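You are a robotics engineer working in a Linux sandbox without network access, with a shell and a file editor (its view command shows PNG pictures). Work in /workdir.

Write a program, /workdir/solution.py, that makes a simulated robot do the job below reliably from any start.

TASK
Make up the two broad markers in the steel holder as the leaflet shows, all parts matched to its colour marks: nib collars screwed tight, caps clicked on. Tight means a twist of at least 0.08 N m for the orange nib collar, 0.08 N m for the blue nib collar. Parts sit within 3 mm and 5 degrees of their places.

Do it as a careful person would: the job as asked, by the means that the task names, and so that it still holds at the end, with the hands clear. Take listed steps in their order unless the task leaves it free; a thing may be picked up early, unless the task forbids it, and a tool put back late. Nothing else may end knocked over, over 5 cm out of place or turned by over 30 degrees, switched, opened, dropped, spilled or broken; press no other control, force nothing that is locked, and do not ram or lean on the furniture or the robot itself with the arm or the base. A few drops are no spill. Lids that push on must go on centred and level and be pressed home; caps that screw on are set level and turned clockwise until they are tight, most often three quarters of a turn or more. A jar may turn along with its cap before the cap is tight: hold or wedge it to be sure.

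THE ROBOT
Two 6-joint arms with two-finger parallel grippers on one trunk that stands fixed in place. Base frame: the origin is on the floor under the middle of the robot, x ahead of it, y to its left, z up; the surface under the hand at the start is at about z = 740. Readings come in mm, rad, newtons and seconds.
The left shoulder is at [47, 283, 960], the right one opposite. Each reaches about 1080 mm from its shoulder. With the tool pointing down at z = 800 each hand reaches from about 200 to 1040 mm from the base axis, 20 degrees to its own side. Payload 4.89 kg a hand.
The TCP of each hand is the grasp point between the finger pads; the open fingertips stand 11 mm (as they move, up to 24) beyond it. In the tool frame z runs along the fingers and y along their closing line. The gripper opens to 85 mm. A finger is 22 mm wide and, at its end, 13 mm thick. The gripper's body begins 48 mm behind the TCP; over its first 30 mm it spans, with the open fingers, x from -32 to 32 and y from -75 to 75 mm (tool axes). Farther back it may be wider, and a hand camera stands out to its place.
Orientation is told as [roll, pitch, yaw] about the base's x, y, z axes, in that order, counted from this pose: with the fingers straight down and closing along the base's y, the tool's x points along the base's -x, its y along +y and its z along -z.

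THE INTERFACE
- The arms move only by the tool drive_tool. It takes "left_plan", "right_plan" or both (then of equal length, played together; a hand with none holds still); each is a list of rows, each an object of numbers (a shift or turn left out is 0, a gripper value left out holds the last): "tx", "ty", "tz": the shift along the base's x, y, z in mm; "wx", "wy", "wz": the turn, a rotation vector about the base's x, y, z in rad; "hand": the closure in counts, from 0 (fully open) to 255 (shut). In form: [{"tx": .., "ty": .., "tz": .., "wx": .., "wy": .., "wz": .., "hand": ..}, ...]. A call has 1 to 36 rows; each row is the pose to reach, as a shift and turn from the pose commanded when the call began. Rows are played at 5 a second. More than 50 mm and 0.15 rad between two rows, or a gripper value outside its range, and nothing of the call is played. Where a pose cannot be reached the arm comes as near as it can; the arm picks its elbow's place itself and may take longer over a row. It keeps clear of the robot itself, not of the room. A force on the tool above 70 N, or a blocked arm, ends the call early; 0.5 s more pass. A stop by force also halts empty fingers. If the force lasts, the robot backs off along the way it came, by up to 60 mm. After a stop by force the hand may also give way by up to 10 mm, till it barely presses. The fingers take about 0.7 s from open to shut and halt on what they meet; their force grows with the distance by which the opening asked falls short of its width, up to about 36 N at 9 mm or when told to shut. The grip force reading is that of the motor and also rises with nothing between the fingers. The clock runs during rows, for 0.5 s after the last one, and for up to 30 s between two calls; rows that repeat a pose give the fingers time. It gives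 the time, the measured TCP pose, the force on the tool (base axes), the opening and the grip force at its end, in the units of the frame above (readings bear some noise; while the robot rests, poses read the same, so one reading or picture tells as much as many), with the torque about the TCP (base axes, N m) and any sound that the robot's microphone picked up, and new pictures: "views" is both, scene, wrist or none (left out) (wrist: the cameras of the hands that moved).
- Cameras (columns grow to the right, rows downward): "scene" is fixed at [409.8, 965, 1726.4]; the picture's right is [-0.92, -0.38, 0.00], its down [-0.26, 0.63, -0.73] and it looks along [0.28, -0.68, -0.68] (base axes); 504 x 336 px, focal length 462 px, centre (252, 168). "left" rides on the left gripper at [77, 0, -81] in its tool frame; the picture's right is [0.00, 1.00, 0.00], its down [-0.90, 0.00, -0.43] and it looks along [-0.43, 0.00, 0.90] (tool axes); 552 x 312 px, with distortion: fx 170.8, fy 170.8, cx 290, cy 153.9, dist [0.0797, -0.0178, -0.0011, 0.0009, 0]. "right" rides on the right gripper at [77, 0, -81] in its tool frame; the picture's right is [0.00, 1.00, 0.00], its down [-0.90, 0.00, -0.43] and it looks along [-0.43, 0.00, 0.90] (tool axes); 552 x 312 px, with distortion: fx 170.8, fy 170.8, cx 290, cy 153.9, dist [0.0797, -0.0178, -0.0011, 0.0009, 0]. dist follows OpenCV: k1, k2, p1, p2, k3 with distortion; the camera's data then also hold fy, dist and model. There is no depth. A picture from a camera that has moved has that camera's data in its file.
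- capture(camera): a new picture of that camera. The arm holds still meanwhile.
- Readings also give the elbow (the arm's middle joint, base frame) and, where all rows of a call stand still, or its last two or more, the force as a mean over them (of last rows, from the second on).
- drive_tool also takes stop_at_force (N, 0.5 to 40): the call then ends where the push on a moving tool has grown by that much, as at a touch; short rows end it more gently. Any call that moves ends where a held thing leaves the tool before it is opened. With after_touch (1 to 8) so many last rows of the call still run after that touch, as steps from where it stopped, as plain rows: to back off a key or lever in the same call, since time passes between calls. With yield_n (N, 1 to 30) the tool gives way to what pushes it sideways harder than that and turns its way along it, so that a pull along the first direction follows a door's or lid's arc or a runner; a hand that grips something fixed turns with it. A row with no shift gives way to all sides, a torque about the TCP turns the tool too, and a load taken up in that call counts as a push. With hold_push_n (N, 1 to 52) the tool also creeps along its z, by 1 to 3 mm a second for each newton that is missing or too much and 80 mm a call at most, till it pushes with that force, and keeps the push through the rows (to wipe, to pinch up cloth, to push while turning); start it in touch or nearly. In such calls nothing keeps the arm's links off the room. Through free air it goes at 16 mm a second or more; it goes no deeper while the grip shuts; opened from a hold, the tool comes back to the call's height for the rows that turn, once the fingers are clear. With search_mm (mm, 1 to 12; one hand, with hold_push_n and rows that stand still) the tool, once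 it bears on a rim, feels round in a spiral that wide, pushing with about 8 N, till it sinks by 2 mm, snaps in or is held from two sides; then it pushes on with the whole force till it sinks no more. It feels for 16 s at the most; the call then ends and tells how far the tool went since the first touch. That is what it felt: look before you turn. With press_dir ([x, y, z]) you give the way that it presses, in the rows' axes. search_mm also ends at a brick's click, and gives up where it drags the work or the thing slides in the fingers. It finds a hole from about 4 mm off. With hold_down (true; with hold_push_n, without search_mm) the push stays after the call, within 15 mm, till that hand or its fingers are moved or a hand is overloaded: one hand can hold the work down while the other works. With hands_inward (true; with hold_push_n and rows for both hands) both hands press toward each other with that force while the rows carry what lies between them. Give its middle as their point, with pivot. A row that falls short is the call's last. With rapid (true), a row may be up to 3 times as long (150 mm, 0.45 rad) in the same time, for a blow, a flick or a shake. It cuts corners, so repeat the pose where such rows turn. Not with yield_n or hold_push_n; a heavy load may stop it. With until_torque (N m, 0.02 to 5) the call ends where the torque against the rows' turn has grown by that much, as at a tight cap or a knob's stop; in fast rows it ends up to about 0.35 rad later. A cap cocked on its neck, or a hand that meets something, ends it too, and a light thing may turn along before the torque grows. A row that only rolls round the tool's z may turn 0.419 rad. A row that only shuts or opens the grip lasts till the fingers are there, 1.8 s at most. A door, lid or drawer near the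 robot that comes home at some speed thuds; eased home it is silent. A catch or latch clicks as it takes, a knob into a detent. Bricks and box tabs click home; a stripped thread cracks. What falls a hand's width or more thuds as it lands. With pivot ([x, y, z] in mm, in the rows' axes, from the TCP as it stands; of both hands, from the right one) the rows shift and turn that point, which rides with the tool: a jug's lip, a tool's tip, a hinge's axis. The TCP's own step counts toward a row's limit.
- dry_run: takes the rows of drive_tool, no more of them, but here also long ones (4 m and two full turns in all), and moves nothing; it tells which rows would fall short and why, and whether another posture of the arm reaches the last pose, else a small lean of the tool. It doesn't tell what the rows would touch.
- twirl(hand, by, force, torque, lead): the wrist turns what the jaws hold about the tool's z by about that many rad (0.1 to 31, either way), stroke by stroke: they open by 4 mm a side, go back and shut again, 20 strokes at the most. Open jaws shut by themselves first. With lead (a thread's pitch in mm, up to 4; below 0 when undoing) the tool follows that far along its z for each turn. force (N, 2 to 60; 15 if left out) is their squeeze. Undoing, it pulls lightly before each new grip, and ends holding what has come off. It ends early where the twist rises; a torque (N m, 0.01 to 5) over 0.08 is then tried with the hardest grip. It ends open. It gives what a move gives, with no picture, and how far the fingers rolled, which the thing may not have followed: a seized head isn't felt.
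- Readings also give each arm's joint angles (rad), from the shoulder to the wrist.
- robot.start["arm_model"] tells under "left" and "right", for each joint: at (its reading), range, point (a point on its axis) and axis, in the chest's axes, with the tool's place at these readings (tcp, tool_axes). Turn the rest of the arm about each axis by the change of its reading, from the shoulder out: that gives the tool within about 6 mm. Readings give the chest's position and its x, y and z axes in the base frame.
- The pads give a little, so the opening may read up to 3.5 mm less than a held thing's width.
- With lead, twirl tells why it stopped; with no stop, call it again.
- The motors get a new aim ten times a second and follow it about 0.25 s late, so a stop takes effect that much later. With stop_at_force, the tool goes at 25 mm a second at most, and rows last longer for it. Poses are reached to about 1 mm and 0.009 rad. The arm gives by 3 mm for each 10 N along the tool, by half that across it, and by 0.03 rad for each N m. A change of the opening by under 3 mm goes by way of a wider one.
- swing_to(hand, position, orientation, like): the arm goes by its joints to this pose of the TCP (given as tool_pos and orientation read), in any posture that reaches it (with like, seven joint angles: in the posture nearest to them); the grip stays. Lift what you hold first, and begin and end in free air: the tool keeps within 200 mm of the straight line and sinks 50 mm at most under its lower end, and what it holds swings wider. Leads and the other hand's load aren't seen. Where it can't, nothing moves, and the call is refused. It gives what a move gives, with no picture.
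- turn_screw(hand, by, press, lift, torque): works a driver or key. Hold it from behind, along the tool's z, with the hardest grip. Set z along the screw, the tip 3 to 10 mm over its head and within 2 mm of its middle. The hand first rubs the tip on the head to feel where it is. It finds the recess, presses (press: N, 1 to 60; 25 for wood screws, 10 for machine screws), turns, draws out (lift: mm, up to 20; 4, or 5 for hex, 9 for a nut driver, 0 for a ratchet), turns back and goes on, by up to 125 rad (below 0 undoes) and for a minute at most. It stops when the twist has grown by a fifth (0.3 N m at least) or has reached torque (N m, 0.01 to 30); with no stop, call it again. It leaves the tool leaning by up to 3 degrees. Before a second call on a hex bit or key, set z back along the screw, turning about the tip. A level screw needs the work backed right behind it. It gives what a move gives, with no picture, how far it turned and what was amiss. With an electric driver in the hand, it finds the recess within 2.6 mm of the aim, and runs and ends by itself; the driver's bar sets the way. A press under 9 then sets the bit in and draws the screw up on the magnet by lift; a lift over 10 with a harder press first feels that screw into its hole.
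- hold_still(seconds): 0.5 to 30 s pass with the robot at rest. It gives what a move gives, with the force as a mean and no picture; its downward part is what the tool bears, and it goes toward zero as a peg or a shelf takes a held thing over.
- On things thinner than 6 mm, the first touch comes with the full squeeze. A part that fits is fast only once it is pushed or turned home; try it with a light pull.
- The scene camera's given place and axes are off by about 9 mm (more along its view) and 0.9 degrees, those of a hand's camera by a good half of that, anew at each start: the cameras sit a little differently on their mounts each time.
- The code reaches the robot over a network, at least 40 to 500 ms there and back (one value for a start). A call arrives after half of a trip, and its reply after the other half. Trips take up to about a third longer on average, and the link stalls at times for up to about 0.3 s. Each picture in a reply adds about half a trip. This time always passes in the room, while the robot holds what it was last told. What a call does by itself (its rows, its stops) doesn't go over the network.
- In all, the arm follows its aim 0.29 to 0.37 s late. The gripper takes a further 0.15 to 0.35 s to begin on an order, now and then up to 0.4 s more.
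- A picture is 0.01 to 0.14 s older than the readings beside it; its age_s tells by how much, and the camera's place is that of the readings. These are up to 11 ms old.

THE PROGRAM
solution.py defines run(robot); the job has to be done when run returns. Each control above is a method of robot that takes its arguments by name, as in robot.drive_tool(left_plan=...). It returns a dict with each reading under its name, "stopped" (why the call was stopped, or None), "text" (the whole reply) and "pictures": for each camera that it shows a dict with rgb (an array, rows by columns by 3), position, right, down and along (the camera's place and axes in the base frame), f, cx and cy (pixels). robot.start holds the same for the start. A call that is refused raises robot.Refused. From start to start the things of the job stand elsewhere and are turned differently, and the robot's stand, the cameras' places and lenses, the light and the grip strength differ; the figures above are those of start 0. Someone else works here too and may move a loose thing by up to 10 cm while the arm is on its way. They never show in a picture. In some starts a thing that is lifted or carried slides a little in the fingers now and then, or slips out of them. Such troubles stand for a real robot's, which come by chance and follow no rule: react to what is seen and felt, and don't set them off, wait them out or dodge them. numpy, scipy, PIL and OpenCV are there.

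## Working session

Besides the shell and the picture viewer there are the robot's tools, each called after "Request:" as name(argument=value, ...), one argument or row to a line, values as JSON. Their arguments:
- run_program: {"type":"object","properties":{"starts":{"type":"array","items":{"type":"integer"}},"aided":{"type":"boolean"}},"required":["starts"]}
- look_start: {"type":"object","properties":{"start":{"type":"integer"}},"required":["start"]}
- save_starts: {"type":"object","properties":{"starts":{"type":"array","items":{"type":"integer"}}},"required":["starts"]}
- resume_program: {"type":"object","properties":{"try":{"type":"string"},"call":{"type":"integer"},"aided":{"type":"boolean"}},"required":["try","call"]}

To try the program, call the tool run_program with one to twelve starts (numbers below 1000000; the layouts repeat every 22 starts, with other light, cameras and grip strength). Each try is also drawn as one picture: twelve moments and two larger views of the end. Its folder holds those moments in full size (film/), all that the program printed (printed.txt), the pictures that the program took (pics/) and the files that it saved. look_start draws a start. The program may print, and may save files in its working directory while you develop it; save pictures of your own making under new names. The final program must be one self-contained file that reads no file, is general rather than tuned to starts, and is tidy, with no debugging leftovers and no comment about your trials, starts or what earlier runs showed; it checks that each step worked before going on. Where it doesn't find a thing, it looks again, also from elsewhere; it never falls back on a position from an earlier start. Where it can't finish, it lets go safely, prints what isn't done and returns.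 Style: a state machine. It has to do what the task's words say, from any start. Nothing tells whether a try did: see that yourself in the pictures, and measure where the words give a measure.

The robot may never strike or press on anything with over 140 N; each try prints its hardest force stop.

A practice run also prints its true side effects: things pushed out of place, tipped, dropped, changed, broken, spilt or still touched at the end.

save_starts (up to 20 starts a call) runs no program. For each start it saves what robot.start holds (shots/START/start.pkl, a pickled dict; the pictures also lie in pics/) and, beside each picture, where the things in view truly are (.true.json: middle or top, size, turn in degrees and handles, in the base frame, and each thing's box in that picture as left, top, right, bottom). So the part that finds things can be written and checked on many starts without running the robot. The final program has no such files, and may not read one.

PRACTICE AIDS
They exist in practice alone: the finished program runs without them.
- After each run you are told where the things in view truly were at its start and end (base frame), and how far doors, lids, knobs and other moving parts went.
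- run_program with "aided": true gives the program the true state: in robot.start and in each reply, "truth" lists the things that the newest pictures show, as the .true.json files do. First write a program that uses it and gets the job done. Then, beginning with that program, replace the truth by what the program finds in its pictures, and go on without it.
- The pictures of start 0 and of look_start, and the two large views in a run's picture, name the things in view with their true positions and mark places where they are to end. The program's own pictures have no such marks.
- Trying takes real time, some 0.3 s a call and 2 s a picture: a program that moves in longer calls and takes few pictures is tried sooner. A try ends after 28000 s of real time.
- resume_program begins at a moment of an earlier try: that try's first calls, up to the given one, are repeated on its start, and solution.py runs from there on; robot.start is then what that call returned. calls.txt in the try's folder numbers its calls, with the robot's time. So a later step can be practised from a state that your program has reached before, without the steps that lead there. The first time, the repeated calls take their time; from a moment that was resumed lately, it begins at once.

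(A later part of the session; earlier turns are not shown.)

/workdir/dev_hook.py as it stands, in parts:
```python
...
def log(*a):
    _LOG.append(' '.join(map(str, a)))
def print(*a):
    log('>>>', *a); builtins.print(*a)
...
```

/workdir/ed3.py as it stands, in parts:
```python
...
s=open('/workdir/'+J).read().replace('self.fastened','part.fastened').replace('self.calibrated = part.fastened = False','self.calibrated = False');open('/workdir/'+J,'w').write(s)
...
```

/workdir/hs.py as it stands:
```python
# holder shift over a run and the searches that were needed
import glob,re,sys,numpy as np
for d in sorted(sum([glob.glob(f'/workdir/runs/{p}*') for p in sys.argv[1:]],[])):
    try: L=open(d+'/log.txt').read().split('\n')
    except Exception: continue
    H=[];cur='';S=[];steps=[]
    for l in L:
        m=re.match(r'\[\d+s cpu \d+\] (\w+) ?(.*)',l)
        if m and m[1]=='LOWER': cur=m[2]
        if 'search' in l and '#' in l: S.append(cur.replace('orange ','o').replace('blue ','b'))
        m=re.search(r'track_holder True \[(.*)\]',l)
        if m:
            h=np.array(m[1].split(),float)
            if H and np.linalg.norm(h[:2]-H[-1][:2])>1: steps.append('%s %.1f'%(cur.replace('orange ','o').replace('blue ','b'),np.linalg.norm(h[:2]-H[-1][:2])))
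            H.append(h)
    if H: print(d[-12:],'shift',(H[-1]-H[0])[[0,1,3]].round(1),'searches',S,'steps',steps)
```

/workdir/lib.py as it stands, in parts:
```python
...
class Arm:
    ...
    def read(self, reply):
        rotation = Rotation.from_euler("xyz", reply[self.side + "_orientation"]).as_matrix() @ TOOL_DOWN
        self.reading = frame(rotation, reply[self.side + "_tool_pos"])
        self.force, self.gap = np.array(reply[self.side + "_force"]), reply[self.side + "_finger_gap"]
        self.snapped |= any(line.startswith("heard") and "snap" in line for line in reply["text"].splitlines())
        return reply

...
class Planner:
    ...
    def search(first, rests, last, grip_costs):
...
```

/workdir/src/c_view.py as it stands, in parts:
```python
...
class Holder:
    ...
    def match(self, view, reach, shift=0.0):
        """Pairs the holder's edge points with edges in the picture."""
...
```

Request:
run_program(
  starts=[122,123,124,125,126,127,128,129,130,131,132,133],
  aided=false,
)

```text
start 122: the program ran to its end; ended at 717 s after 232 calls; force stops 0; side effects: none; picture: runs/028_start122/film.png
truly, at the start (base frame, mm): orange marker barrel middle [766.0, 217.0, 793.0], turned 11.0 degrees; orange ink cartridge middle [841.0, 43.0, 798.0], turned -90.0 degrees; blue marker barrel middle [771.0, 282.0, 793.0], turned 17.0 degrees; blue ink cartridge middle [841.0, 107.0, 798.0], turned -90.0 degrees; orange nib collar middle [718.0, 394.0, 767.0], turned 23.0 degrees; orange broad marker cap middle [667.0, 52.0, 766.0], turned 87.0 degrees; blue nib collar middle [789.0, 37.0, 775.0], turned -178.0 degrees; blue broad marker cap middle [801.0, 115.0, 766.0], turned -87.0 degrees; steel marker holder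 middle [726.0, 75.0, 766.0], turned -90.0 degrees; marker project board middle [766.0, 75.0, 757.0], turned -90.0 degrees
truly, at the end (base frame, mm): orange marker barrel middle [726.0, 115.0, 801.0], turned 88.0 degrees; blue marker barrel middle [725.0, 35.0, 801.0], turned -90.0 degrees; orange nib collar middle [726.0, 115.0, 863.0], turned 16.0 degrees; orange broad marker cap middle [726.0, 115.0, 879.0], turned 103.0 degrees; blue nib collar middle [725.0, 35.0, 863.0], turned -179.0 degrees; blue broad marker cap middle [725.0, 35.0, 879.0], turned 81.0 degrees
both markers are made up
clock 717 calls 232 pics 63 cpu 99

start 123: the program ran to its end; ended at 1758 s after 488 calls; force stops 0; side effects: none; picture: runs/028_start123/film.png
truly, at the start (base frame, mm): orange marker barrel middle [879.0, -283.0, 756.0], turned 179.0 degrees; orange ink cartridge middle [891.0, -7.0, 798.0], turned -90.0 degrees; blue marker barrel middle [715.0, 205.0, 793.0], turned -64.0 degrees; blue ink cartridge middle [891.0, 57.0, 798.0], turned -90.0 degrees; orange nib collar middle [917.0, 116.0, 775.0], turned -102.0 degrees; orange broad marker cap middle [973.0, -15.0, 758.0], turned 42.0 degrees; blue nib collar middle [866.0, -86.0, 775.0], turned -78.0 degrees; blue broad marker cap middle [915.0, 278.0, 755.0], turned 3.0 degrees; steel marker holder middle [776.0, 25.0, 766.0], turned -90.0 degrees; marker project board middle [816.0, 25.0, 757.0], turned -90.0 degrees
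truly, at the end (base frame, mm): orange marker barrel middle [778.0, 65.0, 801.0], turned -91.0 degrees; blue marker barrel middle [776.0, -15.0, 801.0], turned -92.0 degrees; orange nib collar middle [778.0, 65.0, 863.0], turned -136.0 degrees; orange broad marker cap middle [778.0, 65.0, 879.0], turned 31.0 degrees; blue nib collar middle [776.0, -15.0, 863.0], turned -90.0 degrees; blue broad marker cap middle [1034.0, 7.0, 755.0], turned -177.0 degrees
transfer: the blue barrel left the fingers
transfer: the blue cap left the fingers
nudge: there is no way to get at the blue cap
nudge: there is no way to get at the blue cap
nudge: there is no way to get at the blue cap
nudge: there is no way to get at the blue cap
not done: blue cap
clock 1758 calls 488 pics 106 cpu 491

start 124: the program ran to its end; ended at 903 s after 302 calls; force stops 0; side effects: none; picture: runs/028_start124/film.png
truly, at the start (base frame, mm): orange marker barrel middle [610.0, -100.0, 785.0], turned -126.0 degrees; orange ink cartridge middle [841.0, -57.0, 798.0], turned -90.0 degrees; blue marker barrel middle [830.0, 82.0, 793.0], turned 76.0 degrees; blue ink cartridge middle [841.0, 7.0, 798.0], turned -90.0 degrees; orange nib collar middle [660.0, 182.0, 775.0], turned -92.0 degrees; orange broad marker cap middle [761.0, -178.0, 766.0], turned -74.0 degrees; blue nib collar middle [932.0, 48.0, 767.0], turned 77.0 degrees; blue broad marker cap middle [772.0, 114.0, 766.0], turned 113.0 degrees; steel marker holder middle [726.0, -25.0, 766.0], turned -90.0 degrees; marker project board middle [766.0, -25.0, 757.0], turned -90.0 degrees
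truly, at the end (base frame, mm): orange marker barrel middle [726.0, 14.0, 801.0], turned -90.0 degrees; blue marker barrel middle [725.0, -66.0, 801.0], turned -1.0 degrees; orange nib collar middle [726.0, 14.0, 863.0], turned -89.0 degrees; orange broad marker cap middle [726.0, 14.0, 879.0], turned -76.0 degrees; blue nib collar middle [725.0, -66.0, 863.0], turned 7.0 degrees; blue broad marker cap middle [725.0, -66.0, 879.0], turned 128.0 degrees
lower: the blue collar stopped 9 mm too high
lower: the blue collar stopped 9 mm too high
transfer: the blue cap left the fingers
both markers are made up
clock 903 calls 302 pics 73 cpu 124

start 125: the program ran to its end; ended at 746 s after 245 calls; force stops 0; side effects: none; picture: runs/028_start125/film.png
truly, at the start (base frame, mm): orange marker barrel middle [798.0, 38.0, 793.0], turned -109.0 degrees; orange ink cartridge middle [841.0, 43.0, 798.0], turned -90.0 degrees; blue marker barrel middle [675.0, 248.0, 793.0], turned -108.0 degrees; blue ink cartridge middle [841.0, 107.0, 798.0], turned -90.0 degrees; orange nib collar middle [609.0, 122.0, 767.0], turned 103.0 degrees; orange broad marker cap middle [795.0, -37.0, 766.0], turned -80.0 degrees; blue nib collar middle [724.0, -60.0, 775.0], turned -28.0 degrees; blue broad marker cap middle [725.0, 366.0, 758.0], turned 70.0 degrees; steel marker holder middle [726.0, 75.0, 766.0], turned -90.0 degrees
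truly, at the end (base frame, mm): orange marker barrel middle [726.0, 115.0, 801.0], turned -92.0 degrees; blue marker barrel middle [726.0, 34.0, 801.0], turned 179.0 degrees; orange nib collar middle [726.0, 115.0, 863.0], turned 103.0 degrees; orange broad marker cap middle [726.0, 115.0, 879.0], turned -73.0 degrees; blue nib collar middle [726.0, 34.0, 863.0], turned 3.0 degrees; blue broad marker cap middle [726.0, 34.0, 879.0], turned 69.0 degrees
both markers are made up
clock 746 calls 245 pics 63 cpu 90

start 126: the program ran to its end; ended at 850 s after 266 calls; force stops 0; side effects: none; picture: runs/028_start126/film.png
truly, at the start (base frame, mm): orange marker barrel middle [655.0, -197.0, 793.0], turned -2.0 degrees; orange ink cartridge middle [841.0, -7.0, 798.0], turned -90.0 degrees; blue marker barrel middle [942.0, 49.0, 756.0], turned 128.0 degrees; blue ink cartridge middle [841.0, 57.0, 798.0], turned -90.0 degrees; orange nib collar middle [723.0, 237.0, 775.0], turned 5.0 degrees; orange broad marker cap middle [653.0, 174.0, 766.0], turned 121.0 degrees; blue nib collar middle [612.0, 111.0, 767.0], turned 7.0 degrees; blue broad marker cap middle [852.0, 114.0, 766.0], turned 149.0 degrees; steel marker holder middle [726.0, 25.0, 766.0], turned -90.0 degrees; marker project board middle [766.0, 25.0, 757.0], turned -90.0 degrees
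truly, at the end (base frame, mm): orange marker barrel middle [727.0, 64.0, 801.0], turned 0.0 degrees; blue marker barrel middle [725.0, -15.0, 801.0], turned -2.0 degrees; orange nib collar middle [727.0, 64.0, 863.0], turned 3.0 degrees; orange broad marker cap middle [727.0, 64.0, 879.0], turned 138.0 degrees; blue nib collar middle [725.0, -15.0, 863.0], turned 14.0 degrees; blue broad marker cap middle [725.0, -15.0, 879.0], turned -131.0 degrees
both markers are made up
clock 850 calls 266 pics 66 cpu 116

start 127: the program ran to its end; ended at 826 s after 256 calls; force stops 0; side effects: none; picture: runs/028_start127/film.png
truly, at the start (base frame, mm): orange marker barrel middle [973.0, 239.0, 785.0], turned 22.0 degrees; orange ink cartridge middle [891.0, 93.0, 798.0], turned -90.0 degrees; blue marker barrel middle [708.0, 211.0, 793.0], turned -13.0 degrees; blue ink cartridge middle [891.0, 157.0, 798.0], turned -90.0 degrees; orange nib collar middle [939.0, 301.0, 775.0], turned 105.0 degrees; orange broad marker cap middle [690.0, 144.0, 766.0], turned 29.0 degrees; blue nib collar middle [660.0, -17.0, 767.0], turned 93.0 degrees; blue broad marker cap middle [822.0, -80.0, 766.0], turned 116.0 degrees; steel marker holder middle [776.0, 125.0, 766.0], turned -90.0 degrees; marker project board middle [816.0, 125.0, 757.0], turned -90.0 degrees
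truly, at the end (base frame, mm): orange marker barrel middle [774.0, 164.0, 801.0], turned -1.0 degrees; blue marker barrel middle [774.0, 84.0, 801.0], turned -90.0 degrees; orange nib collar middle [774.0, 164.0, 863.0], turned 104.0 degrees; orange broad marker cap middle [774.0, 164.0, 879.0], turned 151.0 degrees; blue nib collar middle [774.0, 84.0, 863.0], turned 105.0 degrees; blue broad marker cap middle [774.0, 84.0, 879.0], turned 136.0 degrees
both markers are made up
clock 826 calls 256 pics 63 cpu 90

start 128: the program ran to its end; ended at 805 s after 240 calls; force stops 0; side effects: none; picture: runs/028_start128/film.png
truly, at the start (base frame, mm): orange marker barrel middle [892.0, 101.0, 793.0], turned -54.0 degrees; orange ink cartridge middle [841.0, 43.0, 798.0], turned -90.0 degrees; blue marker barrel middle [752.0, 197.0, 793.0], turned -107.0 degrees; blue ink cartridge middle [841.0, 107.0, 798.0], turned -90.0 degrees; orange nib collar middle [652.0, -21.0, 775.0], turned -1.0 degrees; orange broad marker cap middle [850.0, -15.0, 766.0], turned 178.0 degrees; blue nib collar middle [747.0, -151.0, 775.0], turned 95.0 degrees; blue broad marker cap middle [676.0, 304.0, 766.0], turned 64.0 degrees; steel marker holder middle [726.0, 75.0, 766.0], turned -90.0 degrees; marker project board middle [766.0, 75.0, 757.0], turned -90.0 degrees
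truly, at the end (base frame, mm): orange marker barrel middle [727.0, 115.0, 801.0], turned -92.0 degrees; blue marker barrel middle [725.0, 35.0, 801.0], turned 89.0 degrees; orange nib collar middle [727.0, 115.0, 863.0], turned 27.0 degrees; orange broad marker cap middle [727.0, 115.0, 879.0], turned 94.0 degrees; blue nib collar middle [725.0, 35.0, 863.0], turned 85.0 degrees; blue broad marker cap middle [725.0, 35.0, 879.0], turned 59.0 degrees
both markers are made up
clock 805 calls 240 pics 63 cpu 101

start 129: the program ran to its end; ended at 859 s after 268 calls; force stops 0; side effects: none; picture: runs/028_start129/film.png
truly, at the start (base frame, mm): orange marker barrel middle [833.0, -293.0, 793.0], turned 42.0 degrees; orange ink cartridge middle [841.0, -107.0, 798.0], turned -90.0 degrees; blue marker barrel middle [659.0, -153.0, 793.0], turned 167.0 degrees; blue ink cartridge middle [841.0, -43.0, 798.0], turned -90.0 degrees; orange nib collar middle [832.0, 150.0, 775.0], turned -32.0 degrees; orange broad marker cap middle [620.0, 6.0, 758.0], turned 14.0 degrees; blue nib collar middle [881.0, -59.0, 775.0], turned -62.0 degrees; blue broad marker cap middle [614.0, -65.0, 755.0], turned -93.0 degrees; steel marker holder middle [726.0, -75.0, 766.0], turned -90.0 degrees; marker project board middle [766.0, -75.0, 757.0], turned -90.0 degrees
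truly, at the end (base frame, mm): orange marker barrel middle [727.0, -35.0, 801.0], turned 0.0 degrees; blue marker barrel middle [725.0, -115.0, 801.0], turned 88.0 degrees; orange nib collar middle [727.0, -35.0, 863.0], turned -17.0 degrees; orange broad marker cap middle [727.0, -35.0, 879.0], turned 17.0 degrees; blue nib collar middle [725.0, -115.0, 863.0], turned -63.0 degrees; blue broad marker cap middle [725.0, -115.0, 879.0], turned 147.0 degrees
both markers are made up
clock 859 calls 268 pics 63 cpu 97

start 130: the program ran to its end; ended at 797 s after 244 calls; force stops 0; side effects: none; picture: runs/028_start130/film.png
truly, at the start (base frame, mm): orange marker barrel middle [917.0, -104.0, 785.0], turned 90.0 degrees; orange ink cartridge middle [841.0, 43.0, 798.0], turned -90.0 degrees; blue marker barrel middle [647.0, 233.0, 793.0], turned -73.0 degrees; blue ink cartridge middle [841.0, 107.0, 798.0], turned -90.0 degrees; orange nib collar middle [700.0, 203.0, 775.0], turned 34.0 degrees; orange broad marker cap middle [673.0, -82.0, 766.0], turned 25.0 degrees; blue nib collar middle [615.0, -79.0, 767.0], turned 153.0 degrees; blue broad marker cap middle [824.0, -36.0, 766.0], turned -75.0 degrees; steel marker holder middle [726.0, 75.0, 766.0], turned -90.0 degrees; marker project board middle [766.0, 75.0, 757.0], turned -90.0 degrees
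truly, at the end (base frame, mm): orange marker barrel middle [726.0, 114.0, 801.0], turned 91.0 degrees; blue marker barrel middle [726.0, 34.0, 801.0], turned 0.0 degrees; orange nib collar middle [726.0, 114.0, 863.0], turned 62.0 degrees; orange broad marker cap middle [726.0, 114.0, 879.0], turned 57.0 degrees; blue nib collar middle [726.0, 34.0, 863.0], turned 146.0 degrees; blue broad marker cap middle [726.0, 34.0, 879.0], turned -91.0 degrees
both markers are made up
clock 797 calls 244 pics 63 cpu 105

start 131: the program ran to its end; ended at 888 s after 261 calls; force stops 0; side effects: none; picture: runs/028_start131/film.png
truly, at the start (base frame, mm): orange marker barrel middle [717.0, -183.0, 793.0], turned -166.0 degrees; orange ink cartridge middle [841.0, -57.0, 798.0], turned -90.0 degrees; blue marker barrel middle [923.0, 55.0, 785.0], turned 19.0 degrees; blue ink cartridge middle [841.0, 7.0, 798.0], turned -90.0 degrees; orange nib collar middle [695.0, 186.0, 775.0], turned -115.0 degrees; orange broad marker cap middle [922.0, -79.0, 758.0], turned 25.0 degrees; blue nib collar middle [646.0, -84.0, 775.0], turned 176.0 degrees; blue broad marker cap middle [809.0, 180.0, 766.0], turned 53.0 degrees; steel marker holder middle [726.0, -25.0, 766.0], turned -90.0 degrees; marker project board middle [766.0, -25.0, 757.0], turned -90.0 degrees
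truly, at the end (base frame, mm): orange marker barrel middle [726.0, 14.0, 801.0], turned 179.0 degrees; blue marker barrel middle [726.0, -66.0, 801.0], turned -91.0 degrees; orange nib collar middle [726.0, 14.0, 863.0], turned -105.0 degrees; orange broad marker cap middle [726.0, 14.0, 879.0], turned 15.0 degrees; blue nib collar middle [726.0, -66.0, 863.0], turned 150.0 degrees; blue broad marker cap middle [726.0, -66.0, 879.0], turned 60.0 degrees
the orange barrel has slid in the fingers
transfer: the blue cartridge left the fingers
both markers are made up
clock 888 calls 261 pics 67 cpu 112

start 132: the program ran to its end; ended at 827 s after 255 calls; force stops 0; side effects: none; picture: runs/028_start132/film.png
truly, at the start (base frame, mm): orange marker barrel middle [719.0, -226.0, 756.0], turned 170.0 degrees; orange ink cartridge middle [841.0, 43.0, 798.0], turned -90.0 degrees; blue marker barrel middle [781.0, -117.0, 793.0], turned -15.0 degrees; blue ink cartridge middle [841.0, 107.0, 798.0], turned -90.0 degrees; orange nib collar middle [664.0, 360.0, 767.0], turned 64.0 degrees; orange broad marker cap middle [795.0, 115.0, 766.0], turned 117.0 degrees; blue nib collar middle [918.0, -33.0, 767.0], turned -174.0 degrees; blue broad marker cap middle [612.0, 207.0, 758.0], turned 75.0 degrees; steel marker holder middle [726.0, 75.0, 766.0], turned -90.0 degrees; marker project board middle [766.0, 75.0, 757.0], turned -90.0 degrees
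truly, at the end (base frame, mm): orange marker barrel middle [726.0, 115.0, 801.0], turned -92.0 degrees; blue marker barrel middle [725.0, 35.0, 801.0], turned 89.0 degrees; orange nib collar middle [726.0, 115.0, 863.0], turned 57.0 degrees; orange broad marker cap middle [726.0, 115.0, 879.0], turned -75.0 degrees; blue nib collar middle [725.0, 35.0, 863.0], turned -173.0 degrees; blue broad marker cap middle [725.0, 35.0, 879.0], turned 78.0 degrees
the blue collar is no longer where it was
both markers are made up
clock 827 calls 255 pics 64 cpu 107

start 133: the program ran to its end; ended at 713 s after 252 calls; force stops 0; side effects: none; picture: runs/028_start133/film.png
truly, at the start (base frame, mm): orange marker barrel middle [652.0, -44.0, 793.0], turned 0.0 degrees; orange ink cartridge middle [841.0, 93.0, 798.0], turned -90.0 degrees; blue marker barrel middle [887.0, 337.0, 793.0], turned 94.0 degrees; blue ink cartridge middle [841.0, 157.0, 798.0], turned -90.0 degrees; orange nib collar middle [871.0, 281.0, 775.0], turned 173.0 degrees; orange broad marker cap middle [732.0, -173.0, 758.0], turned 99.0 degrees; blue nib collar middle [935.0, 45.0, 767.0], turned -144.0 degrees; blue broad marker cap middle [925.0, 135.0, 758.0], turned 153.0 degrees; steel marker holder middle [726.0, 125.0, 766.0], turned -90.0 degrees
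truly, at the end (base frame, mm): orange marker barrel middle [727.0, 165.0, 801.0], turned -1.0 degrees; blue marker barrel middle [725.0, 84.0, 801.0], turned 89.0 degrees; orange nib collar middle [727.0, 165.0, 863.0], turned 178.0 degrees; orange broad marker cap middle [727.0, 165.0, 879.0], turned 130.0 degrees; blue nib collar middle [725.0, 84.0, 863.0], turned -133.0 degrees; blue broad marker cap middle [725.0, 84.0, 879.0], turned 166.0 degrees
the blue barrel has slid in the fingers
the orange collar is no longer where it was
both markers are made up
clock 713 calls 252 pics 65 cpu 90
```

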